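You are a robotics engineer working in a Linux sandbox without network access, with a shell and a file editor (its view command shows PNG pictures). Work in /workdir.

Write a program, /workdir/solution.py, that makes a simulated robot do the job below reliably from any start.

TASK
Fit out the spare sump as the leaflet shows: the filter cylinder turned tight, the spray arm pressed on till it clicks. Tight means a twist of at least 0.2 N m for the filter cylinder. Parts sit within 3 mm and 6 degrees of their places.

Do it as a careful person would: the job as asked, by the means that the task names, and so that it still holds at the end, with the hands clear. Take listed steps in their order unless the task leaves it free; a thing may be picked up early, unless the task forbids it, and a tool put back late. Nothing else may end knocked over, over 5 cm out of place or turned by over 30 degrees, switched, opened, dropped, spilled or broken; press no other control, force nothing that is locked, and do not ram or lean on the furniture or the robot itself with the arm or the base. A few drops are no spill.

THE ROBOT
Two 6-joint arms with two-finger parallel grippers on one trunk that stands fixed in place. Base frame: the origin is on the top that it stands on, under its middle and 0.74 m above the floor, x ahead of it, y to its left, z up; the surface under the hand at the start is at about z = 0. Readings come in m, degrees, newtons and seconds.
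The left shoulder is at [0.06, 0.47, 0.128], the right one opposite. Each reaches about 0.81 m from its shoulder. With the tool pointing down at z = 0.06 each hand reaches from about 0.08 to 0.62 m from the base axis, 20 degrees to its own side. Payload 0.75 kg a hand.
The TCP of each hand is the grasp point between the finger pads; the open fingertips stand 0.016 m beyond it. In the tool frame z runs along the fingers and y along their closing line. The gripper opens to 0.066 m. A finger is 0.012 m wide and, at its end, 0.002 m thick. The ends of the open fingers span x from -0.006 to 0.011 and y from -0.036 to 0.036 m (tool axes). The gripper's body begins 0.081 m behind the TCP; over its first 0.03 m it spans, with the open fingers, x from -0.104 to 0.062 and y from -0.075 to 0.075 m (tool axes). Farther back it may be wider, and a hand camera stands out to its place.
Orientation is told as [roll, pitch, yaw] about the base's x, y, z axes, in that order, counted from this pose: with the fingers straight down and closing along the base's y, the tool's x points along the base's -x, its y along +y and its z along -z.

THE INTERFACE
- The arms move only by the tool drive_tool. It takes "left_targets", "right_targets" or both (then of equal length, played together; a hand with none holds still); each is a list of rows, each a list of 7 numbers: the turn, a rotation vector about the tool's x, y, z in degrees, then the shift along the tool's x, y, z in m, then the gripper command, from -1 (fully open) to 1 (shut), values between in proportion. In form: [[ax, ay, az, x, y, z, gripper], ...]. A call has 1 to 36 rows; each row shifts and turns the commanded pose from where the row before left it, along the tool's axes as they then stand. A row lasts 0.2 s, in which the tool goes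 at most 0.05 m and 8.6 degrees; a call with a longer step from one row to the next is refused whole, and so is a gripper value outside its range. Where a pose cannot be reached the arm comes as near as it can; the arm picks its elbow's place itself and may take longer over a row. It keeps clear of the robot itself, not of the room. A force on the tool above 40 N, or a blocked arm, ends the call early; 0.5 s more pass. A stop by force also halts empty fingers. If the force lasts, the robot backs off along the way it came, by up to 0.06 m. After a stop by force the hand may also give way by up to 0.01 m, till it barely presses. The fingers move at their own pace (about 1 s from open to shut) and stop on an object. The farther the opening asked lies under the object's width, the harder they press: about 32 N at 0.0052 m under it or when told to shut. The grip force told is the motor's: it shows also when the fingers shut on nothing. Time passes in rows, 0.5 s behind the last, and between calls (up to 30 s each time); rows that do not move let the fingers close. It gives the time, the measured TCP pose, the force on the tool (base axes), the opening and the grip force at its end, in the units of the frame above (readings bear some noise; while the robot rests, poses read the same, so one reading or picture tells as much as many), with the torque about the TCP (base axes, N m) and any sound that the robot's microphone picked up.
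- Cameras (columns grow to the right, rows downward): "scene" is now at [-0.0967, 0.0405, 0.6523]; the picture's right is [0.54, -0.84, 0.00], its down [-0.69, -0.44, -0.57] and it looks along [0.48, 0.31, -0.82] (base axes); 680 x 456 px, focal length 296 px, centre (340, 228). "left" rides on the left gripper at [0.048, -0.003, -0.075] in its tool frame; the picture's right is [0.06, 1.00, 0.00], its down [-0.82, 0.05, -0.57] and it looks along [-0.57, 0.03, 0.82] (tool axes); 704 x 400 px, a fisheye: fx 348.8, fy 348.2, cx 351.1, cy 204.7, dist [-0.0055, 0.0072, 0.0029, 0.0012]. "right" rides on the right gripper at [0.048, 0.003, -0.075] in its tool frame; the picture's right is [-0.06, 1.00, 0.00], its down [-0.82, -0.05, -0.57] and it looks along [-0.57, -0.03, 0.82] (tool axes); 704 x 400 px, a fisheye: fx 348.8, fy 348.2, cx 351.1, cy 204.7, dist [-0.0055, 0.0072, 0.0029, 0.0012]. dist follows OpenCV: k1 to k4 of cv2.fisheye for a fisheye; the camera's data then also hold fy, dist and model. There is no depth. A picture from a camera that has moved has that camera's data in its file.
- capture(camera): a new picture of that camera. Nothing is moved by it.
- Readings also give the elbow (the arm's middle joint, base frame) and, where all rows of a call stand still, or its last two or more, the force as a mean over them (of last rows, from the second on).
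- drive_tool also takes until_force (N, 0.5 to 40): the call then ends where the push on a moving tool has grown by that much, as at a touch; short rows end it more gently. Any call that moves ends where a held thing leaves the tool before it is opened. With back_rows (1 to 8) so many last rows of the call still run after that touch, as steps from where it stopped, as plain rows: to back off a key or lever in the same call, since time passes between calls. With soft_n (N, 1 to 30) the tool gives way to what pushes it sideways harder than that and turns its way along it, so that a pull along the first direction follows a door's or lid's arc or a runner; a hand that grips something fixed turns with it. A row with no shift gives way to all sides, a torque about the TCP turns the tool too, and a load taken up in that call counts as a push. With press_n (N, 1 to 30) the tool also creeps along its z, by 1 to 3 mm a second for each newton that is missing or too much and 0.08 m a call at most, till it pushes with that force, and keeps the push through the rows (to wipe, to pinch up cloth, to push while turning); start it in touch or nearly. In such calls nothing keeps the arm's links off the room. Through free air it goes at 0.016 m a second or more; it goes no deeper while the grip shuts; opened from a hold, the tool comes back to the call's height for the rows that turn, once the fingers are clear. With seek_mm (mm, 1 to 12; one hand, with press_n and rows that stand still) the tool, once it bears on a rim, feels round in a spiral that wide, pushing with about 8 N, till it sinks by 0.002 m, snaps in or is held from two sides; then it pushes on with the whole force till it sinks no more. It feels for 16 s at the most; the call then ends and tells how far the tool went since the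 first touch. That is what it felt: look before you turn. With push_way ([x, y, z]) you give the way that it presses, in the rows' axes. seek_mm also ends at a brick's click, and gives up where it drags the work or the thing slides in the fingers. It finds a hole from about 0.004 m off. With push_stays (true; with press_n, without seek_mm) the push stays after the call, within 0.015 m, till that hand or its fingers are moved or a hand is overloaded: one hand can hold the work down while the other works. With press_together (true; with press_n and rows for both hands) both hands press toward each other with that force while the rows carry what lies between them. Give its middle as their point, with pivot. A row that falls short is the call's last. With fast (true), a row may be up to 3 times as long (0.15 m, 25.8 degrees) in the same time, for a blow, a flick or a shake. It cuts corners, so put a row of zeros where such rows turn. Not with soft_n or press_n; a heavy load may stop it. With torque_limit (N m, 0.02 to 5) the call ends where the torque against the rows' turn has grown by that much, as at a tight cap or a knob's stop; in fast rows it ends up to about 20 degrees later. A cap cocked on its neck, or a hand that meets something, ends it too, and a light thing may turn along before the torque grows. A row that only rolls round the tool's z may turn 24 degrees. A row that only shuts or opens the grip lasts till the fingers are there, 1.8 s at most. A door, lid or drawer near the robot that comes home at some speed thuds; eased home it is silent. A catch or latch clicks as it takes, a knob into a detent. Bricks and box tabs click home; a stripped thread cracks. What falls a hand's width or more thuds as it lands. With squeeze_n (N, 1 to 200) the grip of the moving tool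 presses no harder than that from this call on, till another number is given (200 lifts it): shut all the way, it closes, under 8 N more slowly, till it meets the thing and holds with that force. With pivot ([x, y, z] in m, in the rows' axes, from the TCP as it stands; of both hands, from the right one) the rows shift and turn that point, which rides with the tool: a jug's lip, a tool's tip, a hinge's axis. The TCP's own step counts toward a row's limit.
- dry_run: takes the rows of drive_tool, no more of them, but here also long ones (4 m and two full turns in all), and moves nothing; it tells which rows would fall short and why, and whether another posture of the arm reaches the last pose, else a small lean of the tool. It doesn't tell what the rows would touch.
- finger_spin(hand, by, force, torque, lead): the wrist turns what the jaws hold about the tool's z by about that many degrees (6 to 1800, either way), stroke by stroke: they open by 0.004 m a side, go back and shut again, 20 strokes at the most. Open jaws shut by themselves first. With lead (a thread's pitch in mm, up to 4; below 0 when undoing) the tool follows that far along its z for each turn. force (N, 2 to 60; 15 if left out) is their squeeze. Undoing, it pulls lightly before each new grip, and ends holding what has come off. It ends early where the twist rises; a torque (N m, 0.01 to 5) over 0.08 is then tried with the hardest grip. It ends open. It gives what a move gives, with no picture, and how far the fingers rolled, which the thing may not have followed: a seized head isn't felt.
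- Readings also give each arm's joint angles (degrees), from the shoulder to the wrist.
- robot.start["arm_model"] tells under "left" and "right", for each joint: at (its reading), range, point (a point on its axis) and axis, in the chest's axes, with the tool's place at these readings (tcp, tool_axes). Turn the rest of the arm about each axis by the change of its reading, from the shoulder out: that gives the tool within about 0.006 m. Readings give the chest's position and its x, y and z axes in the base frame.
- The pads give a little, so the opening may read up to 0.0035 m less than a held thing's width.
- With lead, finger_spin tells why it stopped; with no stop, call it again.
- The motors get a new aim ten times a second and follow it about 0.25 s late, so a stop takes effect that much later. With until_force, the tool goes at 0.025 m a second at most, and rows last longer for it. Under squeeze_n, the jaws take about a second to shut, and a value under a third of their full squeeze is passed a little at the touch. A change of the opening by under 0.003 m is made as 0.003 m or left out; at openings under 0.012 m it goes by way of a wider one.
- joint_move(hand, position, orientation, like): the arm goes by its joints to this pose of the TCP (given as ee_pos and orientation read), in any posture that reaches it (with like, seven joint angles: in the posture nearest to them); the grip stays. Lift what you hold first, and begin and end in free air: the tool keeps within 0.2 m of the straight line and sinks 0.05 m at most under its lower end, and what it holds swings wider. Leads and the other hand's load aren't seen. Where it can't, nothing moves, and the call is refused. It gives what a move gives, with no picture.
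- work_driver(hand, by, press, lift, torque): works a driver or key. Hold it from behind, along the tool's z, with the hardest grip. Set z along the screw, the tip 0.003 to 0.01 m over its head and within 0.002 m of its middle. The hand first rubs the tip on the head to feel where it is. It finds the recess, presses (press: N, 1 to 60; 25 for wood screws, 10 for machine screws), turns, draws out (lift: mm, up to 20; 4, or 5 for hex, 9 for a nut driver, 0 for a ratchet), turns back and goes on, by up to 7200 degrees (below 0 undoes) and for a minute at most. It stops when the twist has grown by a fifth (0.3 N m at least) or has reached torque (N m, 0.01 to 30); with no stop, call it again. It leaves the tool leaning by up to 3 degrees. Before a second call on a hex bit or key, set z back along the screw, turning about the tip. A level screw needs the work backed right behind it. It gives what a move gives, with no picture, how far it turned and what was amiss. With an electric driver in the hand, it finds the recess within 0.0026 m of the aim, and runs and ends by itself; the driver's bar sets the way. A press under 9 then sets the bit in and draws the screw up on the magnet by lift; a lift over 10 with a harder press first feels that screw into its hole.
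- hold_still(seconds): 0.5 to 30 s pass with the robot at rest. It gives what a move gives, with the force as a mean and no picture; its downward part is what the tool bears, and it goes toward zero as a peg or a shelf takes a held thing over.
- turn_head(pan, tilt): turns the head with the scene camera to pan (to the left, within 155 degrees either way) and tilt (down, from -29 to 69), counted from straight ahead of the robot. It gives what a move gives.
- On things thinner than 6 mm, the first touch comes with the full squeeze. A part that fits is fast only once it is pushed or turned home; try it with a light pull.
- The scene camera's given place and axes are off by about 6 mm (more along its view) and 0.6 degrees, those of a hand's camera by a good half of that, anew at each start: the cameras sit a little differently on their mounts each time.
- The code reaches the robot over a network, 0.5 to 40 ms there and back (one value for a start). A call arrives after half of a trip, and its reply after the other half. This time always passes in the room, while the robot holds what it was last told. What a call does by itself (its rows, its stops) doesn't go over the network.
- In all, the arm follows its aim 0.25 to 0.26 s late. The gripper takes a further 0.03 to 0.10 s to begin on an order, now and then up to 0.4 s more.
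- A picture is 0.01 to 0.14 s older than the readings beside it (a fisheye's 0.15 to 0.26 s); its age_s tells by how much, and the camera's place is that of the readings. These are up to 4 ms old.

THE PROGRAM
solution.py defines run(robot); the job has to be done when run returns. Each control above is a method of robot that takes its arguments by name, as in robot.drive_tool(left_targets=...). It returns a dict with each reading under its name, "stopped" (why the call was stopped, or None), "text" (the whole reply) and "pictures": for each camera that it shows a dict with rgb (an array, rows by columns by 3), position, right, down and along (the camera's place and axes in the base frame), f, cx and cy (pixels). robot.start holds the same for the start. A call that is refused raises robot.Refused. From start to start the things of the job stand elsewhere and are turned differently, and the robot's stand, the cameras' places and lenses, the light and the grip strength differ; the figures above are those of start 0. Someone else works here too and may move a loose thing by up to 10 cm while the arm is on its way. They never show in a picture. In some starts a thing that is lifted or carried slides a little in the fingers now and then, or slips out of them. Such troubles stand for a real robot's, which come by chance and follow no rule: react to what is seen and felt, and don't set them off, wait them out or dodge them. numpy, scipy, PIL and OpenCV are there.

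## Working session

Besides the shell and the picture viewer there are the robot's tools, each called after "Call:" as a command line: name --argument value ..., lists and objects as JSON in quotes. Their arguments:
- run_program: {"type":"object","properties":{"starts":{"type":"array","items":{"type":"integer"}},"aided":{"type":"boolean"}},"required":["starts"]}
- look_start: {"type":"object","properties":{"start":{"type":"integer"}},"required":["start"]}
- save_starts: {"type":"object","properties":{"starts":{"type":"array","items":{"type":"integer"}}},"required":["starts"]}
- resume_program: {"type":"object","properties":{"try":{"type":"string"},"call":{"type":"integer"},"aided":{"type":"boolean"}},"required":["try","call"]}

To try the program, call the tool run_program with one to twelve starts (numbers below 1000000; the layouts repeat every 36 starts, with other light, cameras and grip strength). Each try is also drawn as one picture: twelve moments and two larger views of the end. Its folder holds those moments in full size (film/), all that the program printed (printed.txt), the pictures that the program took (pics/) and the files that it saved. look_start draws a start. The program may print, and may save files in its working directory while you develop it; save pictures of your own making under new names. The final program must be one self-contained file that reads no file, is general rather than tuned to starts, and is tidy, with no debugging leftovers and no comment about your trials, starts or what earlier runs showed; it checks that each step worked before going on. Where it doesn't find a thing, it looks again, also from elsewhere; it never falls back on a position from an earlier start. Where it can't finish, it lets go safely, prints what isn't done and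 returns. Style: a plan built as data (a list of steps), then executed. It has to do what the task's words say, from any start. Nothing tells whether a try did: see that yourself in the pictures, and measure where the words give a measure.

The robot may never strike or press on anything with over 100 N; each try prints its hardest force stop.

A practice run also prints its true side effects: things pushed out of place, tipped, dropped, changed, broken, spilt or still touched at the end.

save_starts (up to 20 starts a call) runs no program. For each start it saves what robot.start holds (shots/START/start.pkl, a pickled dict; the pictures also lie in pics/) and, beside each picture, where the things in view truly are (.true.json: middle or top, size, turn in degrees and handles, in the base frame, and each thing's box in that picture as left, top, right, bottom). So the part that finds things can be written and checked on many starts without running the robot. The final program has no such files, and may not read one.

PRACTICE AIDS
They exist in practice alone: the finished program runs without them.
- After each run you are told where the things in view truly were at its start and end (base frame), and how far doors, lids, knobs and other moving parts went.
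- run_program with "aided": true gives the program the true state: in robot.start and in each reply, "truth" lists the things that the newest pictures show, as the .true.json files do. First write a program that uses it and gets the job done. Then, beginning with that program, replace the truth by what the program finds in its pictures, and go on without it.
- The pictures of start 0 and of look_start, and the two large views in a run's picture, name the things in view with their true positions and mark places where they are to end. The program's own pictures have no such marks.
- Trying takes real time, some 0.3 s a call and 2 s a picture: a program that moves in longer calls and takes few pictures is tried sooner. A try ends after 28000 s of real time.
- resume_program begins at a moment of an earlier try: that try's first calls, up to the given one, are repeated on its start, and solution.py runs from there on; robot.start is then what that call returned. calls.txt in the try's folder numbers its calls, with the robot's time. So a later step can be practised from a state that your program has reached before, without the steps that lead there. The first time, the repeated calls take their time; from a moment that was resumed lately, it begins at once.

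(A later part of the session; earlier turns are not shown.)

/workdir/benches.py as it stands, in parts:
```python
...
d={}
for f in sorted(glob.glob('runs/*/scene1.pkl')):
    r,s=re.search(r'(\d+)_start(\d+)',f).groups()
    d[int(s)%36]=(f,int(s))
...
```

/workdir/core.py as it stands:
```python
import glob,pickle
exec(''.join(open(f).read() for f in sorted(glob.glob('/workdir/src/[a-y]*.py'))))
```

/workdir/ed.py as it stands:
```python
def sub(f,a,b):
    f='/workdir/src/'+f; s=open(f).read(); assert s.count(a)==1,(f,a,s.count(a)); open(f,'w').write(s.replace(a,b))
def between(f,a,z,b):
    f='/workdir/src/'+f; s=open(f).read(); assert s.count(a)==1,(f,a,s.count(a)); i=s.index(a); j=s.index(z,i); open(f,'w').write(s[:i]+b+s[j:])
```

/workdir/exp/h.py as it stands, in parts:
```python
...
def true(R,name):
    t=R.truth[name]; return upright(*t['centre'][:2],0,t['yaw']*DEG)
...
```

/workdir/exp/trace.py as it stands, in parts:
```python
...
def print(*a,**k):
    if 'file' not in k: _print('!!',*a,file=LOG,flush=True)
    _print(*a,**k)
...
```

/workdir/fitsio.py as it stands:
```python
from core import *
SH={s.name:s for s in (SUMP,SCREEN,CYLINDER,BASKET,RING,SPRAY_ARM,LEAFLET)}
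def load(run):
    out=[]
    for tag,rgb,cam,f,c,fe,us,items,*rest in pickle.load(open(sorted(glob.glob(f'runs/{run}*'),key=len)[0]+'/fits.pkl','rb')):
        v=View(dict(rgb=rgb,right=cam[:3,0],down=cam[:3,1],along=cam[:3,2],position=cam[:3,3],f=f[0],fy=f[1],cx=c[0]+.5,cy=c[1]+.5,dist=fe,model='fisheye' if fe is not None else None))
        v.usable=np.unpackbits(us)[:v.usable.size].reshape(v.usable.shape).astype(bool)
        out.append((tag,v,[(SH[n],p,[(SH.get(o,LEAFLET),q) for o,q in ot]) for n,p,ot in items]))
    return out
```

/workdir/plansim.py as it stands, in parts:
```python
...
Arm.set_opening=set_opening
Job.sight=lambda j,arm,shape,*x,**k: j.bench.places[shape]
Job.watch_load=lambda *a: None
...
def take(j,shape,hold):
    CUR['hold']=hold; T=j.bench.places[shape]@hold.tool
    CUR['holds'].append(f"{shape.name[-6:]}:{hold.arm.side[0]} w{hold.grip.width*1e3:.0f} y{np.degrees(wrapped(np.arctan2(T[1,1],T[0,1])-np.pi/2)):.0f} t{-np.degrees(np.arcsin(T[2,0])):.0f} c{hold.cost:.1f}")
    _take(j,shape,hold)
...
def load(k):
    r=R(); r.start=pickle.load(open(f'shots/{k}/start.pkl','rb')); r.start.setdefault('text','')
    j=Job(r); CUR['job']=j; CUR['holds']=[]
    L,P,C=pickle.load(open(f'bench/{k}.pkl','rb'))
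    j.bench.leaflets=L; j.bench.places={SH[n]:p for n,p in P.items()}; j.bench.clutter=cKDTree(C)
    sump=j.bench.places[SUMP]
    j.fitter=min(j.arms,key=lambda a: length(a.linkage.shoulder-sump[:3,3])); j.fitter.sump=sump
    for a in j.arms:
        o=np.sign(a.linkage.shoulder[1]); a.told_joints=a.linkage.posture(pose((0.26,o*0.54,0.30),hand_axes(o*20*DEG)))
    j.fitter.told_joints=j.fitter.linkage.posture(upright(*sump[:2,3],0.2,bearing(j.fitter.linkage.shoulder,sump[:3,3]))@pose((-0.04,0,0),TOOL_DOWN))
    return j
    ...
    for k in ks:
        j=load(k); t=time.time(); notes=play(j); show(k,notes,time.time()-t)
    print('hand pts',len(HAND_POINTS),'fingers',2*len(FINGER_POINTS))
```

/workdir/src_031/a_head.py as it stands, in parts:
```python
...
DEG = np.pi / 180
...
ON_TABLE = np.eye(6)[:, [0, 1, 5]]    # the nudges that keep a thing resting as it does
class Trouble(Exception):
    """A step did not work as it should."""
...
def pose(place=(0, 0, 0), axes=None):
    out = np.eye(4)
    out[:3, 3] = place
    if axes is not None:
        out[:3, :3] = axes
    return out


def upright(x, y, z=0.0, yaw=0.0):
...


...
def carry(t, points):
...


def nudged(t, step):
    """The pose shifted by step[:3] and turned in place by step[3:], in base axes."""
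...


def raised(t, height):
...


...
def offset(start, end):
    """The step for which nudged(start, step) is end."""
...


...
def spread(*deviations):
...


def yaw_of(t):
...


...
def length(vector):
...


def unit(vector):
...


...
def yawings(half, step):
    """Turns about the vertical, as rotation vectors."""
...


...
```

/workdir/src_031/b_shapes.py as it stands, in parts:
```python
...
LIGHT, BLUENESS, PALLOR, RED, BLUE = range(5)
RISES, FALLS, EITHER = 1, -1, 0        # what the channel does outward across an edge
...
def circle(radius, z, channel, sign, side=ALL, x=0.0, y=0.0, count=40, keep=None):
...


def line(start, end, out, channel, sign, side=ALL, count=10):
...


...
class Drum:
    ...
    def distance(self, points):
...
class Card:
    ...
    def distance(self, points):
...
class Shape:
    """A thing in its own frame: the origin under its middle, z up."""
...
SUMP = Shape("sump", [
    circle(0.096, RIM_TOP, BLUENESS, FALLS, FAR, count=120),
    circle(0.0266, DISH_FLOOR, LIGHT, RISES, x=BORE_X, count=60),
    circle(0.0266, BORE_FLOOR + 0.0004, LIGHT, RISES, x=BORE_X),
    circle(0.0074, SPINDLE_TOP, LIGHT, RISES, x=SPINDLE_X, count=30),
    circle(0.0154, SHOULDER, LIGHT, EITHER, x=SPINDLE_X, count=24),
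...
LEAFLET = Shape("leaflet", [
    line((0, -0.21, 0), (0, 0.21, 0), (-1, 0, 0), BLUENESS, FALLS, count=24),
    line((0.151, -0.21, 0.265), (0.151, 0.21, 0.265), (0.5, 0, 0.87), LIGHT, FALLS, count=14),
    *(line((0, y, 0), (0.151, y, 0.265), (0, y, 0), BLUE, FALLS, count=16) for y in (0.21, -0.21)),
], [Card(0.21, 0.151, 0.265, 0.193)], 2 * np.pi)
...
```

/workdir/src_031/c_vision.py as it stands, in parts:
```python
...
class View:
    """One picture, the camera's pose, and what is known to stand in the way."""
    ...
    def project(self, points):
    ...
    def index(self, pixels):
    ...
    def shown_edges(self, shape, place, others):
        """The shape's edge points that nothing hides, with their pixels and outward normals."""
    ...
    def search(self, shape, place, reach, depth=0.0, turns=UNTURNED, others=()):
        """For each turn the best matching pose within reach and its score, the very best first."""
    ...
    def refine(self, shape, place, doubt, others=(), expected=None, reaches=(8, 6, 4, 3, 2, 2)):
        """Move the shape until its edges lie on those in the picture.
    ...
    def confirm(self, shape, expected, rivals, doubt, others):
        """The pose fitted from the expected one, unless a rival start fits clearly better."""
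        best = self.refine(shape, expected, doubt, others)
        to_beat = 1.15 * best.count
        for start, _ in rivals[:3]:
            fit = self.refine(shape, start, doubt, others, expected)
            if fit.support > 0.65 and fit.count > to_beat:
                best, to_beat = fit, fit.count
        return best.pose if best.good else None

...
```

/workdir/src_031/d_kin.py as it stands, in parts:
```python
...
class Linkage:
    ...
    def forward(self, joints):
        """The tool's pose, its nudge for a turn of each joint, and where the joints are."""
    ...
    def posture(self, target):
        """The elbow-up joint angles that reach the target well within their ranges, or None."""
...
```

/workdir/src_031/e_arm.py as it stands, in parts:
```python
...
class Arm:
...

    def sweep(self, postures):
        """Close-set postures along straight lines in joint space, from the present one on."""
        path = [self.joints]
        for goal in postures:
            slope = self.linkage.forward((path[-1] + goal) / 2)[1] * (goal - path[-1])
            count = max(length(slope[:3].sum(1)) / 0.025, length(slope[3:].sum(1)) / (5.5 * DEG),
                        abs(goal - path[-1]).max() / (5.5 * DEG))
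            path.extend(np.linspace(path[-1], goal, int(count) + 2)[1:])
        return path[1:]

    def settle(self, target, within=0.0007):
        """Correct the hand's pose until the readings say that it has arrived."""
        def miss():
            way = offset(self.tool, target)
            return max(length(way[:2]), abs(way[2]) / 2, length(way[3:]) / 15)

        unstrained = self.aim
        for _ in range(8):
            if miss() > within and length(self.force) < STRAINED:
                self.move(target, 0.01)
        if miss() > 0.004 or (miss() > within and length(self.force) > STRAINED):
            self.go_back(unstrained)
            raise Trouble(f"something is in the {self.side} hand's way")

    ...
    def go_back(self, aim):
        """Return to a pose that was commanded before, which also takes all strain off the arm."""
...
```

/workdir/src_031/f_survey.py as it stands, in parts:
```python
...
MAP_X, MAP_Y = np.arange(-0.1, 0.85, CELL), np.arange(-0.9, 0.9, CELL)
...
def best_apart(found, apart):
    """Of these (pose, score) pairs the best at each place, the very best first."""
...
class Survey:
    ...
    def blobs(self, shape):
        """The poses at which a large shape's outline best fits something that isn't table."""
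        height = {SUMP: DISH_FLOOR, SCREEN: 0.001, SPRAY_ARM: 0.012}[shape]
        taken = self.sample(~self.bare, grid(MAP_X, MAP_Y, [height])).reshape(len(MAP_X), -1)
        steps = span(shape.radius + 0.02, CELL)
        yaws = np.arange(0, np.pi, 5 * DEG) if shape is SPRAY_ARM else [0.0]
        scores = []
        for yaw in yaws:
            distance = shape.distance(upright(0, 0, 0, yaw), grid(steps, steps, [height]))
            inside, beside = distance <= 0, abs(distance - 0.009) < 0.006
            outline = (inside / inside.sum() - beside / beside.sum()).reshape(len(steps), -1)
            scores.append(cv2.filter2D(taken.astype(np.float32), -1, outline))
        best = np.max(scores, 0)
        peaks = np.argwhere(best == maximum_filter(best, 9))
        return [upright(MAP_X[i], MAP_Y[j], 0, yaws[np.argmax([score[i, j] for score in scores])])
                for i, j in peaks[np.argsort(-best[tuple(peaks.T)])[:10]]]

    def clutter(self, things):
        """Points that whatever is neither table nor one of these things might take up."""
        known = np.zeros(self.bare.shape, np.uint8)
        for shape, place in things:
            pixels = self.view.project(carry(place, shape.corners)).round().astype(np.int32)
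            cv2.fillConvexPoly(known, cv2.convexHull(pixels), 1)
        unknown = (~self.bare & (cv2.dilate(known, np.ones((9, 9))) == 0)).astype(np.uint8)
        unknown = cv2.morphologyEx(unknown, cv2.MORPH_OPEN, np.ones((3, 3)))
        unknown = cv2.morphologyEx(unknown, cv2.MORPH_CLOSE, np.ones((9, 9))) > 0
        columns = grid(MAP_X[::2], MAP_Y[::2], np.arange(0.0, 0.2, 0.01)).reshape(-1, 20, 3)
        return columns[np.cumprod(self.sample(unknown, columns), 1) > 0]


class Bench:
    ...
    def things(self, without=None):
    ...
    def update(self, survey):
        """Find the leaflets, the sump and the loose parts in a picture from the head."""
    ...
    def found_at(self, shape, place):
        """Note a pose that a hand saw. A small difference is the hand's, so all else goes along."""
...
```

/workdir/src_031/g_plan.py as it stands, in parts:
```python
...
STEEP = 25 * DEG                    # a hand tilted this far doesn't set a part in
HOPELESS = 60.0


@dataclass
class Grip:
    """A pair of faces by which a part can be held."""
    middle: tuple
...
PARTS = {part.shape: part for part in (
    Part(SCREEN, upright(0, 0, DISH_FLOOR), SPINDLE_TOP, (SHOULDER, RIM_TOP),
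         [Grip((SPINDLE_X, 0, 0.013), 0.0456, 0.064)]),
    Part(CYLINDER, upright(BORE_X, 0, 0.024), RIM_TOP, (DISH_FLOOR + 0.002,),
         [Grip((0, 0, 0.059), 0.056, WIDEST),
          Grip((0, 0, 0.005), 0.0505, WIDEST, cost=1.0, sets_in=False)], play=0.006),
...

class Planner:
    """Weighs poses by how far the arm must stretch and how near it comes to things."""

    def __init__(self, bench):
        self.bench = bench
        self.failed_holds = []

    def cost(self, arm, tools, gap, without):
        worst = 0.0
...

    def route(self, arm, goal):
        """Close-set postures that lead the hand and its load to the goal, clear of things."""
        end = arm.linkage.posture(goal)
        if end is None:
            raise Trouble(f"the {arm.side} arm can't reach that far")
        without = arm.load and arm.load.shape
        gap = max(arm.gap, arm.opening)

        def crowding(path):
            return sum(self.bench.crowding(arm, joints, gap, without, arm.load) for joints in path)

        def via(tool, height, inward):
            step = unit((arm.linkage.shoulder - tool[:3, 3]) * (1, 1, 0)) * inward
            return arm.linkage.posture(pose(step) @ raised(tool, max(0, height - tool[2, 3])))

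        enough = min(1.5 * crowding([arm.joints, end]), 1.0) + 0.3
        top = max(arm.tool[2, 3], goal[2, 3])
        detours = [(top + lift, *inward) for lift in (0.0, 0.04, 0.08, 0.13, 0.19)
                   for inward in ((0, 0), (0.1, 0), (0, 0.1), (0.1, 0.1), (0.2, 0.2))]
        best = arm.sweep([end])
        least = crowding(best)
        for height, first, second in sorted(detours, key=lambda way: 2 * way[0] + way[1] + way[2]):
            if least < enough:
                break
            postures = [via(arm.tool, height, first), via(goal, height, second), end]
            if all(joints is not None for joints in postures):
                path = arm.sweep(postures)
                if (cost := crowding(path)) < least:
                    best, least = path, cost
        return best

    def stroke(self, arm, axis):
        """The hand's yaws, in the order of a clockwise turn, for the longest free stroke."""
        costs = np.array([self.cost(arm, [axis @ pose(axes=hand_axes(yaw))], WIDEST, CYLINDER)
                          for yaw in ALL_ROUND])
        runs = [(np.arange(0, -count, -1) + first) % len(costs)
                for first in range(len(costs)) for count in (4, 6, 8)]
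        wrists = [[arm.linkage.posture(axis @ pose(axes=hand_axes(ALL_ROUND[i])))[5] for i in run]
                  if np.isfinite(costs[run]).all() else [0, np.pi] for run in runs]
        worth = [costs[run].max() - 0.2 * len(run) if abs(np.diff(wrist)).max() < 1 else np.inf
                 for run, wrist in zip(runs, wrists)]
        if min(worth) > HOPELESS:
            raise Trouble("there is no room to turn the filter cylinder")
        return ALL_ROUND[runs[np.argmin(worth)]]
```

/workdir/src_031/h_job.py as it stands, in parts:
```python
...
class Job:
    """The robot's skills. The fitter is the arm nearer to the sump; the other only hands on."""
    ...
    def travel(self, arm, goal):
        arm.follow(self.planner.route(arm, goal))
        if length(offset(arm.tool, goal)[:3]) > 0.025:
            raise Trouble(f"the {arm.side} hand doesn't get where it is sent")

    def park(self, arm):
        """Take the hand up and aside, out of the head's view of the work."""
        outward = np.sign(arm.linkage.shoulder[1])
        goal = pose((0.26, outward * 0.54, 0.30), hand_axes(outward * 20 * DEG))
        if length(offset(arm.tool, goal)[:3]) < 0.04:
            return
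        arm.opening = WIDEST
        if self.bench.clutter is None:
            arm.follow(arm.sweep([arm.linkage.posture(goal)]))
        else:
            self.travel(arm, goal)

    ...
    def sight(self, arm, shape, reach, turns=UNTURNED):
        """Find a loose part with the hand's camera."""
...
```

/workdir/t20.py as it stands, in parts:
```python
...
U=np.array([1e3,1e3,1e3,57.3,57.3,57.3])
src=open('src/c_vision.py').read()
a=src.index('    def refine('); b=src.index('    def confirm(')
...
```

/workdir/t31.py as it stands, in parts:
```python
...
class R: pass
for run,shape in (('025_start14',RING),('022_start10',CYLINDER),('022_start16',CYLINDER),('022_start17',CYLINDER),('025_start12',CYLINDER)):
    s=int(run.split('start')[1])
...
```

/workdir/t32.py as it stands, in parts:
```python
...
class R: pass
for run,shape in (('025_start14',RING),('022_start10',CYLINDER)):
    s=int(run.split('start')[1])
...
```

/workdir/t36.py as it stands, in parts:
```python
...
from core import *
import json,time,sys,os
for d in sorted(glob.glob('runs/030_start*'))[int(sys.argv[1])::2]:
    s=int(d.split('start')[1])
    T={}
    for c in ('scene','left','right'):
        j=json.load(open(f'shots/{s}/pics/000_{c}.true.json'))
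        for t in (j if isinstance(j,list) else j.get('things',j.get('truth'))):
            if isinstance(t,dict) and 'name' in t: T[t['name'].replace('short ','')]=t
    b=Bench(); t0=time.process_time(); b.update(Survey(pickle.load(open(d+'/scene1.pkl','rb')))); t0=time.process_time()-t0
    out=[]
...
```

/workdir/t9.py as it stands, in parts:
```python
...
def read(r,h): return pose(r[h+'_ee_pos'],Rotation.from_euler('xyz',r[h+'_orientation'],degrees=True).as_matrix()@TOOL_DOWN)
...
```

```bash
cd /workdir && cat > e1.py <<'E'
from ed import *
sub('c_vision.py',"        to_beat = 1.15 * best.count\n","        to_beat = best.count * (1.15 if best.support < 0.7 else 1.4)\n")
between('f_survey.py',"        peaks = np.argwhere(","\n    def clutter",'''        peaks = np.argwhere((best == maximum_filter(best, 9)) & (best > 0.1))
        yaws = np.take(yaws, np.argmax(scores, 0))
        found = [(upright(MAP_X[i], MAP_Y[j], 0, yaws[i, j]), best[i, j]) for i, j in peaks]
        return [place for place, _ in best_apart(found, 0.02)[:12]]
''')
between('e_arm.py',"    def sweep(self","    def settle",'''    def sweep(self, corners, pace=1.0):
        """Close-set postures along straight lines in joint space, from the first corner on."""
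        path = []
        for start, end in zip(corners, corners[1:]):
            way = self.linkage.forward((start + end) / 2)[1] @ (end - start)
            count = max(length(way[:3]) / 0.025, length(way[3:]) / (5.5 * DEG),
                        abs(end - start).max() / (5.5 * DEG))
            path.extend(np.linspace(start, end, int(count / pace) + 2)[1:])
        return path

''')
between('g_plan.py',"    def route(self","    def stroke",'''    def route(self, arm, goal):
        """Close-set postures that lead the hand and its load to the goal, clear of things."""
        start, end = arm.joints, arm.linkage.posture(goal)
        if end is None:
            raise Trouble(f"the {arm.side} arm can't reach that far")

        def crowding(joints):
            gap, without = max(arm.gap, arm.opening), arm.load and arm.load.shape
            return self.bench.crowding(arm, joints, gap, without, arm.load)

        def cost(corners):
            if any(joints is None for joints in corners):
                return np.inf
            return sum(crowding(joints) + 0.001 for joints in arm.sweep(corners))

        def via(tool, height, inward):
            step = unit((arm.linkage.shoulder - tool[:3, 3]) * (1, 1, 0)) * inward
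            return arm.linkage.posture(pose(step) @ raised(tool, max(0, height - tool[2, 3])))

        enough = min(1.5 * (crowding(start) + crowding(end)), 0.6) + 0.35
        top = max(arm.tool[2, 3], goal[2, 3])
        best, least = [start, end], cost([start, end])
        for lift, first, second in DETOURS:
            corners = [start, via(arm.tool, top + lift, first), via(goal, top + lift, second), end]
            if least > enough and (detour := cost(corners)) < least:
                best, least = corners, detour
        if least < enough:
            return arm.sweep(best)
        return arm.sweep(bent(arm.linkage, best, cost), pace=0.4)

''')
sub('g_plan.py',"HOPELESS = 60.0\n",'''HOPELESS = 60.0
DETOURS = sorted(((lift, *inward) for lift in (0.0, 0.04, 0.08, 0.13, 0.19)
                  for inward in ((0, 0), (0.1, 0), (0, 0.1), (0.1, 0.1), (0.2, 0.2))),
                 key=lambda detour: detour[0] + sum(detour))
SIDESTEPS = np.concatenate([way * spread(0.1, 0.1, 0.1, 0.3, 0.3, 0.4) for way in (1, -1)])
''')
sub('g_plan.py',"class Planner:",'''def bent(linkage, corners, cost):
    """A way with more corners, each of them shifted for as long as that lowers the cost."""
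    while len(corners) < 5:
        halfway = [(start + end) / 2 for start, end in zip(corners, corners[1:])]
        corners = [*(joints for pair in zip(corners, halfway) for joints in pair), corners[-1]]
    for size in (3, 2, 2, 1, 1, 0.5):
        for i in range(1, len(corners) - 1):
            tool = linkage.forward(corners[i])[0]
            shifted = [linkage.posture(nudged(tool, size * step)) for step in SIDESTEPS]
            corners[i] = min([corners[i], *shifted],
                             key=lambda joints: cost([corners[i - 1], joints, corners[i + 1]]))
    return corners


class Planner:''')
sub('h_job.py',"arm.sweep([arm.linkage.posture(goal)])","arm.sweep([arm.joints, arm.linkage.posture(goal)])")
sub('h_job.py','''> 0.025:
            raise Trouble(f"the {arm.side} hand doesn't''','''> 0.025:
            arm.go_back(raised(arm.told_tool, 0.01))
            raise Trouble(f"the {arm.side} hand doesn't''')
E
python3 e1.py && python3 - <<'E'
s=open('/workdir/plansim.py').read()
s=s.replace("    sump=j.bench.places[SUMP]\n","""    import json
    T={}
    for f in glob.glob(f'shots/{k}/pics/*.true.json'):
        t=json.load(open(f)); T.update({x['name'].replace('short ',''):x for x in t['things']})
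    for sh,p in j.bench.places.items():
        if sh.name in T and sh is not SUMP: p[:2,3]=np.array(T[sh.name]['centre'][:2])+j.bench.places[SUMP][:2,3]*0
    CUR['T']=T
    sump=j.bench.places[SUMP]
""")
open('/workdir/plansim.py','w').write(s)
import json,glob,pickle,numpy as np
for k in range(36):
    ls=[]
    for f in glob.glob(f'/workdir/shots/{k}/pics/*.true.json'):
        ls+=[(tuple(x['centre'][:2]),x['yaw']) for x in json.load(open(f))['things'] if 'leaflet' in x['name']]
    try: L=pickle.load(open(f'/workdir/bench/{k}.pkl','rb'))[0]
    except: continue
    if k%4==2 or k in(12,32): print(k,set(ls),[(p[:2,3]*1e3).round().astype(int).tolist() for p in L])
E
```

```text
2 {((0.618, 0.525), -90.0)} [[510, -173], [513, 511], [404, -708]]
6 {((0.514, -0.605), -90.0)} [[528, -49], [545, 645], [425, -604]]
10 {((0.618, 0.575), -90.0)} [[517, -71], [417, -643], [537, 588]]
12 {((0.602, 0.359), -90.0), ((0.514, -0.305), -90.0)} [[420, -307], [511, 367], [518, 685]]
14 set() [[501, 617], [510, -61], [417, -599]]
18 {((0.621, 0.228), -90.0), ((0.514, -0.305), -90.0)} [[540, 234], [429, -302]]
26 {((0.514, -0.305), -90.0), ((0.619, 0.235), -90.0)} [[521, 237], [414, -303]]
30 set() [[518, -73], [517, 613], [418, -619]]
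32 set() [[529, -52], [522, 636], [434, -606]]
34 {((0.616, 0.251), -90.0), ((0.514, -0.305), -90.0)} [[425, -301], [527, 260]]
```

```bash
cd /workdir && python3 - <<'E'
s=open('/workdir/plansim.py').read()
s=s.replace("""    for sh,p in j.bench.places.items():
        if sh.name in T and sh is not SUMP: p[:2,3]=np.array(T[sh.name]['centre'][:2])+j.bench.places[SUMP][:2,3]*0
    CUR['T']=T
""","""    CUR['T']={n:x['centre'][:2] for n,x in T.items()}
""")
s=s.replace("Job.sight=lambda j,arm,shape,*x,**k: j.bench.places[shape]","""def sight(j,arm,shape,*x,**k):
    if shape.name in CUR['T']:
        p=j.bench.places[shape].copy(); p[:2,3]=CUR['T'].pop(shape.name); j.bench.found_at(shape,p)
    return j.bench.places[shape]
Job.sight=sight""")
s=s.replace("j=load(k); t=time.time()","j=load(k) if k!=35 else load(34); t=time.time()")
open('/workdir/plansim.py','w').write(s)
E
export OMP_NUM_THREADS=1 OPENBLAS_NUM_THREADS=1; (timeout 560 python3 plansim.py 10 14 16 > o1.txt 2>&1 & timeout 560 python3 plansim.py 30 32 17 > o2.txt 2>&1; wait); cat o1.txt o2.txt | cut -c1-200 | head -70
```

```text
10 23s [] ['linder:r w56 y105 t-0 c0.6']
      linder move right min 7 pt76 at 2/3 ends 10 7 load0
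      linder move right min 7 pt76 at 0/1 ends 7 7 load0
14 40s [] ['g ring:r w36 y12 t20 c50.1', 'g ring:r w36 y165 t-0 c0.0']
      g ring route right min -13 pt17 at 13/14 ends 45 -13 load0
      g ring move right min -17 pt32 at 1/3 ends -16 -15 load0
      g ring move right min -15 pt32 at 0/2 ends -15 -14 load0
      g ring move right min -14 pt32 at 0/1 ends -14 -14 load0
      g ring move right min -13 pt32 at 0/3 ends -13 -11 load0
      g ring move right min -10 pt171 at 2/3 ends -10 -10 load0
      g ring move right min -10 pt171 at 0/1 ends -10 -10 load0
      g ring move right min -8 pt32 at 5/6 ends -8 -8 load1
      g ring route right min -3 pt32 at 0/67 ends -3 39 load1
hand pts 146 fingers 100
30 36s [] ['basket:r w51 y19 t6 c5.0', 'basket:r w11 y165 t-0 c0.0']
      basket route right min 0 pt64 at 13/16 ends 29 7 load0
      basket move right min 6 pt171 at 1/2 ends 11 6 load0
      basket move right min 6 pt171 at 0/1 ends 6 6 load0
      basket move right min -2 pt171 at 2/3 ends 3 -2 load0
      basket move right min -3 pt171 at 2/3 ends -3 -3 load0
      basket move right min -3 pt171 at 0/1 ends -3 -3 load0
      basket move right min 3 pt13 at 0/6 ends 3 12 load1
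32 40s [] ['basket:r w51 y34 t6 c3.1', 'basket:r w11 y150 t-0 c0.0']
      basket route right min -0 pt64 at 42/43 ends 41 -0 load0
      basket move right min -0 pt63 at 1/3 ends 1 1 load0
      basket move right min -0 pt62 at 0/2 ends -0 1 load0
      basket move right min 1 pt62 at 0/1 ends 1 1 load0
      basket move right min 1 pt62 at 0/3 ends 1 2 load0
      basket move right min 2 pt62 at 0/3 ends 2 3 load0
      basket move right min 3 pt62 at 0/1 ends 3 3 load0
      basket move right min 3 pt62 at 5/6 ends 3 3 load1
      basket route right min 6 pt62 at 0/52 ends 6 61 load1
hand pts 146 fingers 100
```

```bash
cd /workdir && cat > e1.py <<'E'
from ed import *
sub('g_plan.py',"crowding(end)), 0.6) + 0.35","crowding(end)), 1.0) + 0.35")
sub('g_plan.py',"        if least < enough:\n            return arm.sweep(best)","        if max(map(crowding, arm.sweep(best))) < NARROW:\n            return arm.sweep(best)")
sub('g_plan.py',"HOPELESS = 60.0\n","HOPELESS = 60.0\nNARROW = 0.3                        # the crowding from which a way is bent and taken slowly\n")
s=open('plansim.py').read()
s=s.replace("    sump=j.bench.places[SUMP]\n","""    for sh,p in j.bench.places.items():
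        if sh.name not in T and p[0,3]>.59: CUR['T'][sh.name]=(.608,-.338); p[:2,3]=np.array((.608,-.338))+j.bench.places[SUMP][:2,3]-(.32,-.065)
    sump=j.bench.places[SUMP]
""",1)
open('plansim.py','w').write(s)
E
python3 e1.py; export OMP_NUM_THREADS=1 OPENBLAS_NUM_THREADS=1; (timeout 560 python3 plansim.py 14 > o1.txt 2>&1 & timeout 560 python3 plansim.py 30 > o2.txt 2>&1; wait); cat o1.txt o2.txt | cut -c1-200 | head -40; grep -h "bearing ring" runs/02[256]_start14/log.txt | grep HOLD | cut -c1-150;  grep -h "basket" runs/022_start3[02]/log.txt runs/031_start102/log.txt | grep HOLD | cut -c1-150
```

```text
14 39s [] ['g ring:r w36 y12 t20 c50.1', 'g ring:r w36 y165 t-0 c0.0']
      g ring route right min -13 pt17 at 13/14 ends 45 -13 load0
      g ring move right min -17 pt32 at 1/3 ends -16 -15 load0
      g ring move right min -15 pt32 at 0/2 ends -15 -14 load0
      g ring move right min -14 pt32 at 0/1 ends -14 -14 load0
      g ring move right min -13 pt32 at 0/3 ends -13 -11 load0
      g ring move right min -10 pt171 at 2/3 ends -10 -10 load0
      g ring move right min -10 pt171 at 0/1 ends -10 -10 load0
      g ring move right min -8 pt32 at 5/6 ends -8 -8 load1
      g ring route right min -3 pt32 at 0/67 ends -3 39 load1
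hand pts 146 fingers 100
30 36s [] ['basket:r w51 y19 t6 c5.0', 'basket:r w11 y165 t-0 c0.0']
      basket route right min 0 pt64 at 13/16 ends 29 7 load0
      basket move right min 6 pt171 at 1/2 ends 11 6 load0
      basket move right min 6 pt171 at 0/1 ends 6 6 load0
      basket move right min -2 pt171 at 2/3 ends 3 -2 load0
      basket move right min -3 pt171 at 2/3 ends -3 -3 load0
      basket move right min -3 pt171 at 0/1 ends -3 -3 load0
      basket move right min 3 pt13 at 0/6 ends 3 12 load1
hand pts 146 fingers 100
 #242 HOLD bearing ring right direct=True w0.0365 z0.01 yaw30 tilt12 cost6.2 at [ 620.2 -325.6    0. ] z[0. 0.] yaw0.0
 #349 HOLD bearing ring right direct=True w0.0365 z0.01 yaw30 tilt12 cost6.1 at [ 621.3 -324.9    0. ] z[0. 0.] yaw0.0
 #356 HOLD bearing ring right direct=True w0.0365 z0.01 yaw30 tilt12 cost6.1 at [ 621.2 -335.1    0. ] z[0. 0.] yaw0.0
 #266 HOLD bearing ring right direct=True w0.0365 z0.01 yaw30 tilt12 cost7.4 at [ 623.9 -324.5    0. ] z[0. 0.] yaw0.0
 #182 HOLD strainer basket right direct=False w0.051 z0.0395 yaw25 tilt12 cost5.2 at [ 601.9 -334.4    0. ] z[0. 0.] yaw-20.0
 #211 HOLD strainer basket right direct=True w0.0106 z0.051 yaw150 tilt-0 cost0.0 at [ 441.4 -298.6    0. ] z[0. 0.] yaw-29.8
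 #201 HOLD strainer basket right direct=False w0.051 z0.0395 yaw30 tilt6 cost2.9 at [ 613.1 -341.9    0. ] z[0. 0.] yaw-30.0
 #232 HOLD strainer basket right direct=True w0.0106 z0.051 yaw150 tilt-0 cost0.0 at [ 359.5 -321.6    0. ] z[0. 0.] yaw-30.3
 #199 HOLD strainer basket right direct=False w0.051 z0.0395 yaw19 tilt6 cost5.0 at [ 612.7 -341.     0. ] z[0. 0.] yaw-26.0
 #235 HOLD strainer basket right direct=True w0.0106 z0.051 yaw165 tilt-0 cost0.0 at [ 440.8 -321.5    0. ] z[0. 0.] yaw-15.4
```

```bash
cd /workdir && grep -h SURVEY runs/02[256]_start14/log.txt | cut -c1-260; cat > t46.py <<'E'
from core import *
import sys,json
np.set_printoptions(suppress=True,linewidth=200)
for f in glob.glob('shots/14/pics/*.true.json'):
    print([(x['name'],x['centre'],x['yaw']) for x in json.load(open(f))['things'] if x['name'] in('bearing ring','leaflet','sump')])
ims=[]
for run,k in (('026_start14',14),('031_start102',30),('031_start104',32)):
    p=pickle.load(open(f'runs/{run}/scene1.pkl','rb')); v=View(p)
    L,P,C=pickle.load(open(f'bench/{k}.pkl','rb'))
    im=cv2.resize(p['rgb'][:,:,::-1],None,fx=3,fy=3,interpolation=cv2.INTER_CUBIC)
    for q in L:
        fit=v.refine(LEAFLET,q,ON_TABLE@spread(.02,.02,.1)@ON_TABLE.T+spread(*[.002]*3,*[.005]*3),reaches=(4,3,2,2))
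        print(run,(q[:3,3]*1e3).round(),round(np.degrees(yaw_of(q)),1),'->',(fit.pose[:3,3]*1e3).round(),round(np.degrees(yaw_of(fit.pose)),1),round(fit.support,2))
        for pl,c in ((q,(0,0,255)),(fit.pose,(0,255,0))):
            for u,w in v.project(carry(pl,LEAFLET.edges['at'])): cv2.circle(im,(int((u+.5)*3),int((w+.5)*3)),2,c,-1)
    ims.append(im[90:700,750:2040])
cv2.imwrite('v/a.png',np.vstack(ims[:2]))
E
timeout 200 python3 t46.py 2>&1 | tail -14 | cut -c1-250
```

```text
 #5 SURVEY [('leaf', 501, 617, 0), ('leaf', 514, -65, 2), ('leaf', 417, -599, 0), ('sump', 313, -64, -90), ('scre', 280, 152, -18), ('arm', 192, -219, 172), ('cyli', 416, -196, 0), ('bask', 322, -313, -40), ('ring', 611, -320, 0)]
 #5 SURVEY [('leaf', 501, 617, 0), ('leaf', 510, -61, 0), ('leaf', 417, -599, 0), ('sump', 313, -64, -90), ('scre', 280, 152, -18), ('arm', 192, -219, 172), ('cyli', 416, -196, 0), ('bask', 322, -313, -50), ('ring', 611, -320, 0)]
 #5 SURVEY [('leaf', 501, 617, 0), ('leaf', 510, -61, 0), ('leaf', 417, -599, 0), ('sump', 313, -64, -90), ('scre', 280, 152, -24), ('arm', 192, -219, 172), ('cyli', 416, -196, 0), ('bask', 322, -313, -50), ('ring', 615, -320, 0)]
 #29 SURVEY [('leaf', 521, 626, 0), ('leaf', 529, -50, 0), ('leaf', 437, -590, 0), ('sump', 333, -55, -91), ('scre', 256, 231, -24), ('arm', 212, -208, 172), ('cyli', 436, -189, 0), ('bask', 340, -305, -40), ('ring', 634, -311, 0)]
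[('bearing ring', [0.622, -0.327, 0.006], 128.0)]
[('bearing ring', [0.622, -0.327, 0.006], 128.0)]
[('bearing ring', [0.622, -0.327, 0.006], 128.0)]
026_start14 [501. 617.   0.] 0.0 -> [507. 621.  -2.] -0.2 0.8
026_start14 [510. -61.   0.] 0.4 -> [517. -62.  -4.] 0.6 0.99
026_start14 [ 417. -599.    0.] 0.0 -> [ 418. -603.   -2.] 0.3 0.87
031_start102 [518. -73.   0.] -0.2 -> [518. -70.   1.] -1.1 1.0
031_start102 [517. 613.   0.] 0.8 -> [522. 618.  -5.] 0.1 1.0
031_start102 [ 418. -619.    0.] -1.2 -> [ 414. -617.    3.] -0.7 0.9
031_start104 [529. -52.   0.] -1.2 -> [525. -52.   4.] -1.1 1.0
031_start104 [522. 636.   0.] 0.2 -> [521. 632.  -0.] 1.1 1.0
031_start104 [ 434. -606.    0.] -0.6 -> [ 431. -606.    4.] -0.0 0.94
```

View /workdir/v/a.png

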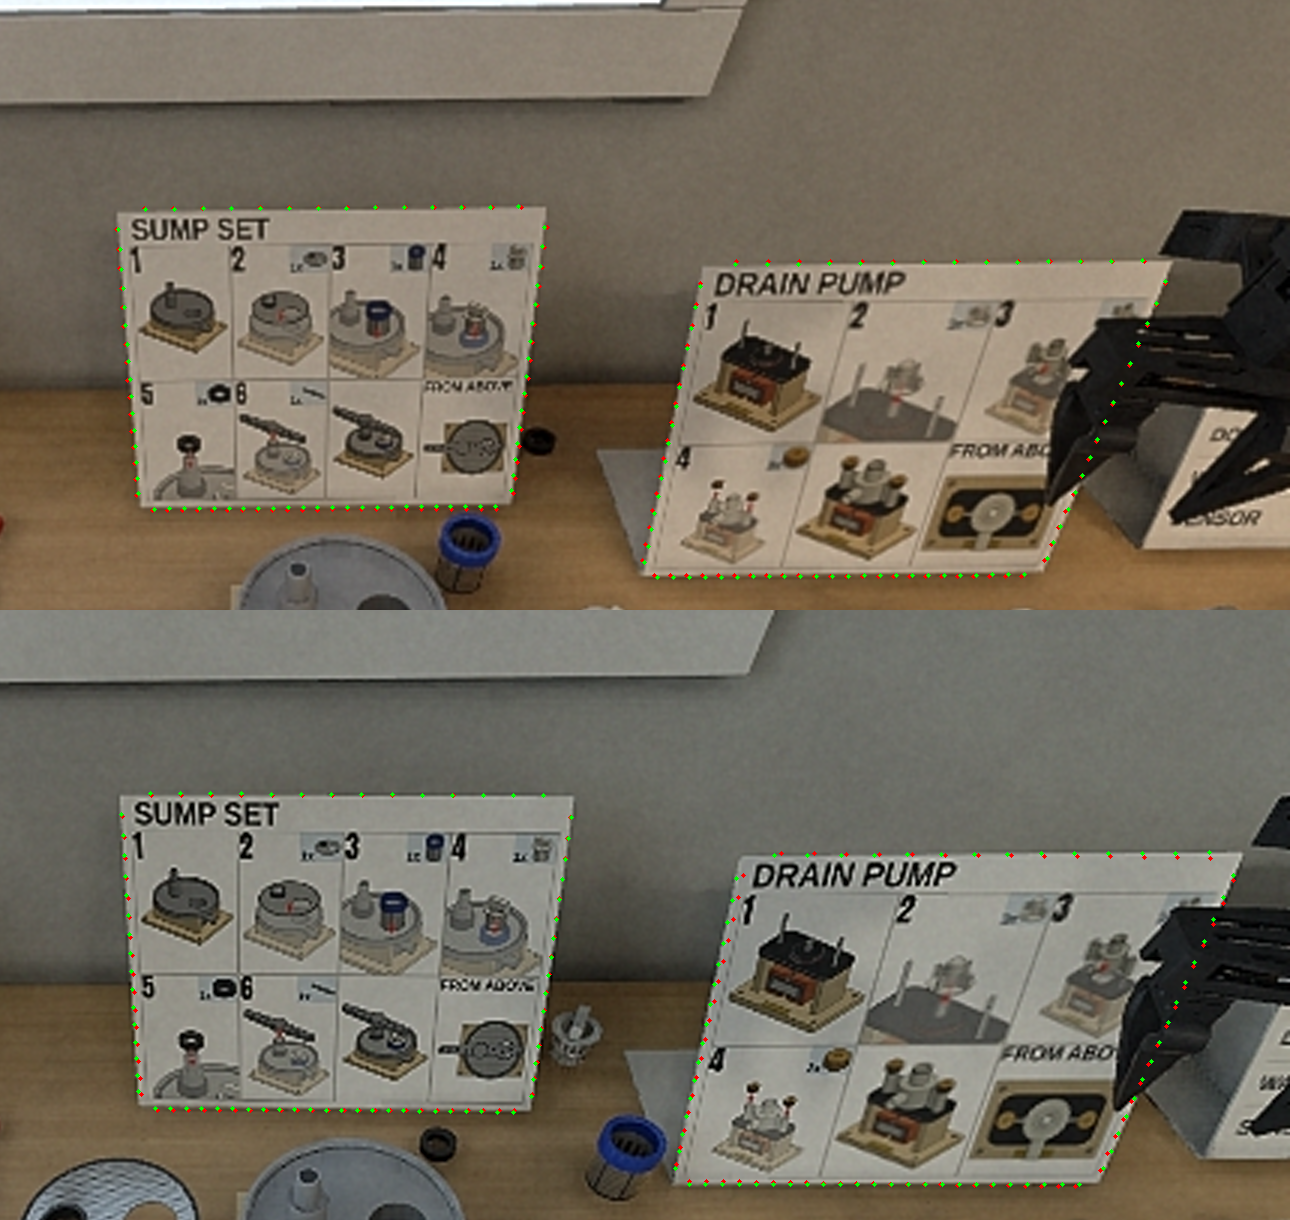

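```bash
cd /workdir && cat > e1.py <<'E'
from ed import *
between('b_shapes.py','LEAFLET = Shape(','], [Card','''LEAFLET = Shape("leaflet", [
    line((0, -0.21, 0), (0, 0.21, 0), (-1, 0, 0), BLUENESS, FALLS, count=48),
    line((0.151, -0.21, 0.265), (0.151, 0.21, 0.265), (0.5, 0, 0.87), LIGHT, FALLS, count=28),
    *(line((0, y, 0), (0.151, y, 0.265), (0, y, 0), BLUE, FALLS, count=32) for y in (0.21, -0.21)),
''')
E
python3 e1.py; cat > t47.py <<'E'
from fitsio import *
import sys,re
np.set_printoptions(suppress=True,linewidth=200)
U=np.array([1e3]*3+[57.3]*3)
ims=[]
for run,pat in (('031_start104','HOLD strainer'),('031_start102','HOLD strainer'),('026_start14','HOLD bearing'),('025_start14','HOLD bearing'),('022_start10','HOLD filter cyl'),('022_start16','HOLD filter cyl'),('022_start32','HOLD strainer'),('022_start30','HOLD strainer')):
    L=open(f'runs/{run}/log.txt').read(); i=int(re.search(r'\n +d(\d+) ',L[L.index(pat):]).group(1))
    tag,v,items=load(run)[i]; sh,p,others=items[0]
    im=np.ascontiguousarray(v.rgb[:,:,::-1]).astype(np.uint8)
    for o,q in others:
        if o is not LEAFLET or LEAFLET.distance(q,p[None,:3,3])[0]>.15: continue
        rest=[(a,b) for a,b in others if b is not q]+[(sh,p)]
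        start,sc=v.search(LEAFLET,q,0.02,turns=yawings(2*DEG,DEG),others=rest)[0]
        doubt=ON_TABLE@spread(.008,.008,1.5*DEG)@ON_TABLE.T+spread(*[.001]*3,*[.2*DEG]*3)
        fit=v.refine(LEAFLET,start,doubt,rest,q)
        print(run,i,(q[:2,3]*1e3).round(),'search',(offset(q,start)*U).round(1)[[0,1,5]],round(sc,2),'fit',(offset(q,fit.pose)*U).round(1)[[0,1,5]],(fit.pose[:2,3]*1e3).round(),round(fit.support,2),fit.count)
        for pl,c in ((q,(0,0,255)),(fit.pose,(0,255,0))):
            e,px,n=v.shown_edges(LEAFLET,pl,rest)
            for u,w in px[v.usable[v.index(px)]]: cv2.circle(im,(int(u),int(w)),2,c,-1)
    ims.append(im)
cv2.imwrite('v/a.png',np.vstack([np.hstack(ims[i:i+2]) for i in (0,2,4)]))
E
export OMP_NUM_THREADS=1 OPENBLAS_NUM_THREADS=1; timeout 400 python3 t47.py 2>&1 | tail -20 | cut -c1-200
```

```text
031_start104 35 [529. -55.] search [-3.9  0.  -2. ] 0.71 fit [-4.1 -0.1 -1.4] [525. -55.] 1.0 72
031_start104 35 [ 437. -611.] search [18.3 -7.3 -2. ] 0.23 fit [ 0.2  0.4 -1.1] [ 437. -610.] 1.0 10
031_start102 33 [529. -72.] search [ 0.  0. -2.] 0.68 fit [-0.9  1.  -1.9] [528. -71.] 0.97 67
031_start102 33 [ 428. -618.] search [  7.3 -21.9  -2. ] 0.11 fit [  7.3 -21.9  -2. ] [ 435. -640.] 0.0 0
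026_start14 45 [519. -64.] search [ 3.8 -7.5  0. ] 0.54 fit [ 5.4 -7.7 -0.1] [524. -72.] 1.0 54
026_start14 45 [ 428. -604.] search [-6.4 -6.4 -2. ] 0.14 fit [-6.4 -6.4 -2. ] [ 421. -611.] 0.0 0
025_start14 65 [520. -66.] search [20.5 13.6  1. ] 0.47 fit [20.6 15.3  1. ] [541. -51.] 0.43 10
025_start14 65 [ 427. -604.] search [-23.2 -23.2  -2. ] 0.0 fit [-23.2 -23.2  -2. ] [ 404. -627.] 0.0 0
022_start10 15 [515. -78.] search [-4.  0.  0.] 0.82 fit [-5.   2.6  0.3] [510. -75.] 1.0 75
022_start10 15 [ 416. -650.] search [ 0.  -7.6  1. ] 0.15 fit [ 3.  -5.3  0.2] [ 419. -655.] 0.57 16
022_start16 24 [ 412. -609.] search [-14.1   7.   -2. ] 0.28 fit [-4.5  1.   0.6] [ 407. -608.] 0.53 9
022_start16 24 [519. -57.] search [-3.8 -7.5  2. ] 0.61 fit [-5.1 -6.2  2.1] [514. -64.] 1.0 58
022_start32 35 [530. -64.] search [0. 0. 1.] 0.63 fit [ 5.6  2.6 -0. ] [536. -62.] 1.0 16
022_start32 35 [ 419. -611.] search [22.8 16.3 -2. ] 0.01 fit [22.8 16.3 -2. ] [ 442. -595.] 0.0 0
022_start30 35 [525. -68.] search [ 0.  -3.5  1. ] 0.59 fit [0.9 0.1 0.1] [526. -68.] 1.0 47
022_start30 35 [ 412. -603.] search [21.9  9.4  0. ] 0.02 fit [21.9  9.4  0. ] [ 434. -594.] 0.0 0
```

View /workdir/v/a.png

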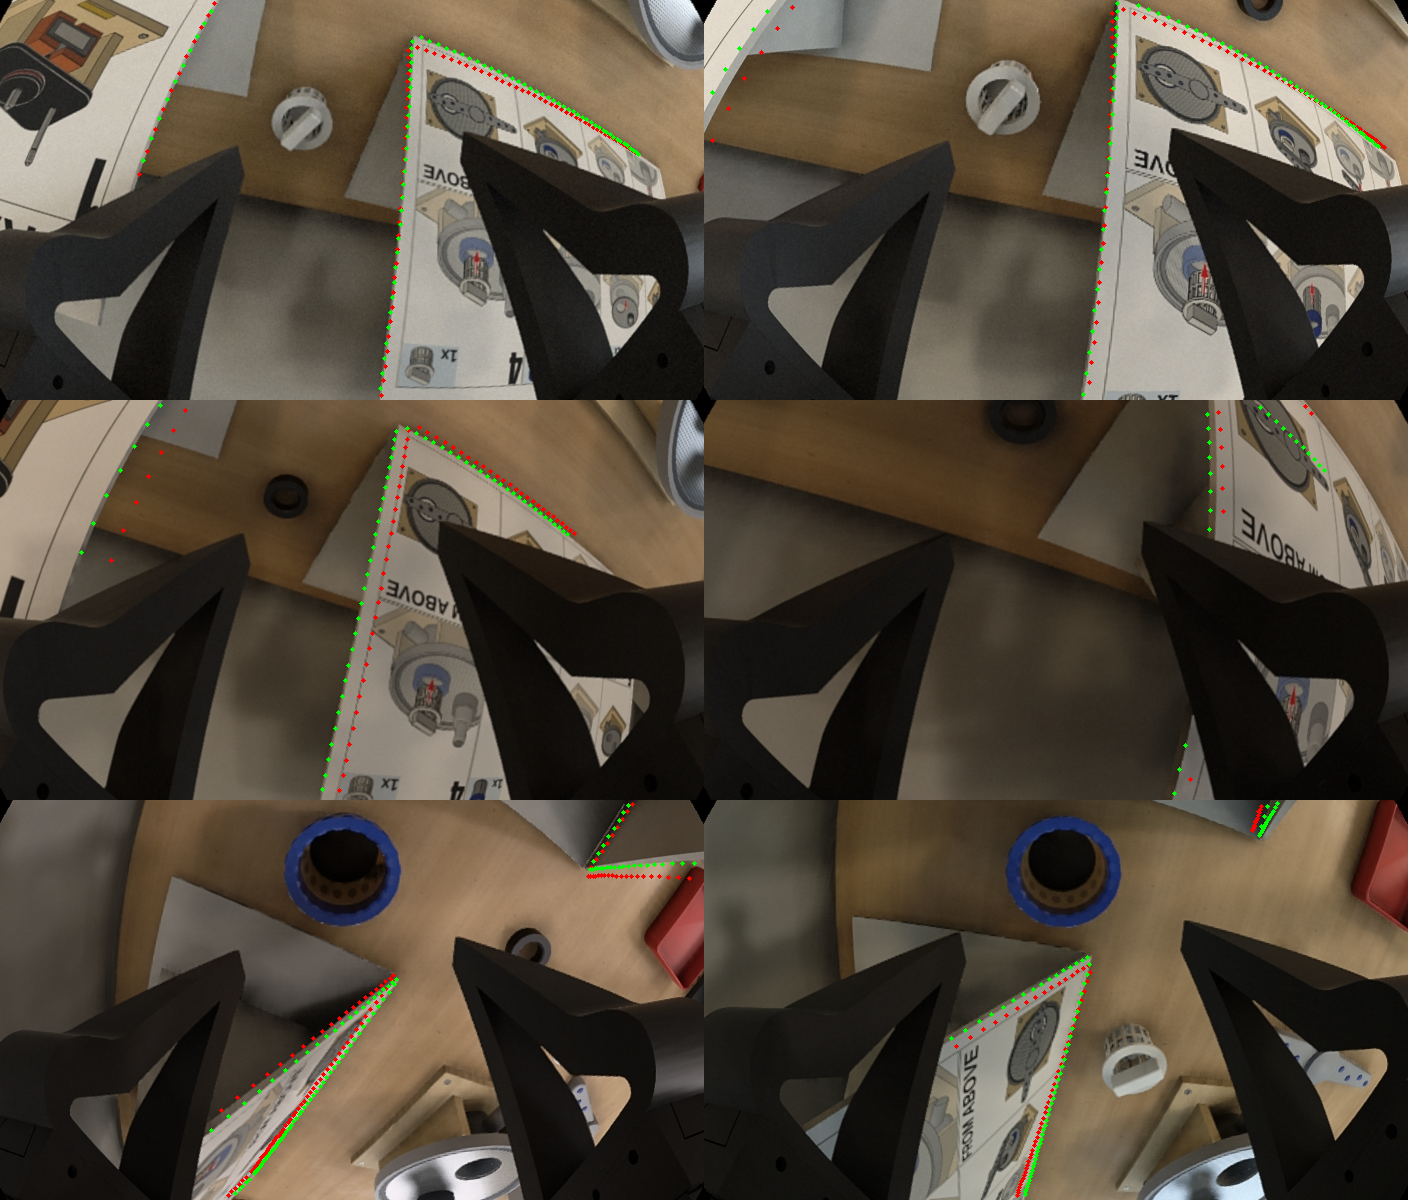

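```bash
cd /workdir && cat > t48.py <<'E'
from core import *
import sys,re,json,collections
np.set_printoptions(suppress=True,linewidth=200)
SH={s.name:s for s in PARTS}; SH['sump']=SUMP
d={}
for f in sorted(glob.glob('runs/*/scene1.pkl')):
    r,s=re.search(r'(\d+)_start(\d+)',f).groups(); d[int(s)%36]=f
E=collections.defaultdict(list)
for k,f in sorted(d.items()):
    L,P,C=pickle.load(open(f'bench/{k}.pkl','rb'))
    if not P: continue
    T={}
    for g in glob.glob(f'shots/{k}/pics/*.true.json'): T.update({x['name'].replace('short ',''):x for x in json.load(open(g))['things']})
    v=View(pickle.load(open(f,'rb'))); things=[(LEAFLET,q) for q in L]+[(SH[n],p) for n,p in P.items()]
    rows={}
    doubt=ON_TABLE@spread(.01,.01,5*DEG)@ON_TABLE.T+spread(*[.0005]*3,*[.002]*3)
    for n,p in P.items():
        if n not in T or n=='sump': continue
        fit=v.refine(SH[n],p,doubt,[(a,b) for a,b in things if b is not p],reaches=(3,2,2))
        t=np.array(T[n]['centre'][:2]); rows[n]=(t,p[:2,3]-t,fit.pose[:2,3]-t,fit.support)
    for j in (1,2):
        m=np.median([r[j] for r in rows.values()],0)
        for n,r in rows.items(): E[n,j].append(length(r[j]-m)*1e3)
    if k in (14,30,32,10,16): print(k,[(n[-4:],(r[1]*1e3).round().tolist(),(r[2]*1e3).round().tolist()) for n,r in rows.items()])
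for key,e in sorted(E.items()): print(key,np.percentile(e,[50,90,100]).round(1))
E
export OMP_NUM_THREADS=1 OPENBLAS_NUM_THREADS=1; timeout 400 python3 t48.py 2>&1 | tail -20 | cut -c1-260
```

```text
10 [('reen', [7.0, 7.0], [7.0, 9.0]), (' arm', [6.0, 8.0], [5.0, 8.0]), ('nder', [1.0, 11.0], [3.0, 9.0]), ('sket', [4.0, 10.0], [3.0, 9.0]), ('ring', [2.0, 10.0], [4.0, 10.0])]
14 [('reen', [-7.0, -1.0], [-8.0, -1.0]), (' arm', [-5.0, 1.0], [-3.0, 2.0]), ('nder', [-7.0, 6.0], [-6.0, 4.0]), ('sket', [-5.0, 5.0], [-5.0, 4.0]), ('ring', [-15.0, 13.0], [-18.0, 15.0])]
16 [('reen', [4.0, 7.0], [6.0, 8.0]), (' arm', [3.0, 4.0], [3.0, 4.0]), ('nder', [10.0, 2.0], [10.0, 1.0]), ('sket', [9.0, 6.0], [6.0, 4.0]), ('ring', [4.0, 3.0], [6.0, 3.0])]
30 [('reen', [-3.0, -7.0], [-4.0, -8.0]), (' arm', [-6.0, -8.0], [-5.0, -7.0]), ('nder', [-3.0, -9.0], [-3.0, -9.0]), ('sket', [-6.0, -11.0], [-3.0, -10.0]), ('ring', [-5.0, -9.0], [-5.0, -9.0])]
32 [('reen', [5.0, 4.0], [5.0, 3.0]), (' arm', [9.0, -2.0], [8.0, -1.0]), ('nder', [10.0, -2.0], [11.0, -1.0]), ('sket', [8.0, 4.0], [11.0, 2.0]), ('ring', [11.0, 0.0], [12.0, -0.0])]
('bearing ring', 1) [ 1.8  5.  11. ]
('bearing ring', 2) [ 1.2  3.1 16.6]
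('filter cylinder', 1) [ 3.1  6.4 11.1]
('filter cylinder', 2) [1.8 4.5 8.5]
('flat filter screen', 1) [ 4.7 10.4 11.8]
('flat filter screen', 2) [ 4.3  8.6 14.3]
('spray arm', 1) [1.6 3.3 5. ]
('spray arm', 2) [0.7 2.3 3.6]
('strainer basket', 1) [1.8 5.2 8.2]
('strainer basket', 2) [1.3 3.8 6. ]
```

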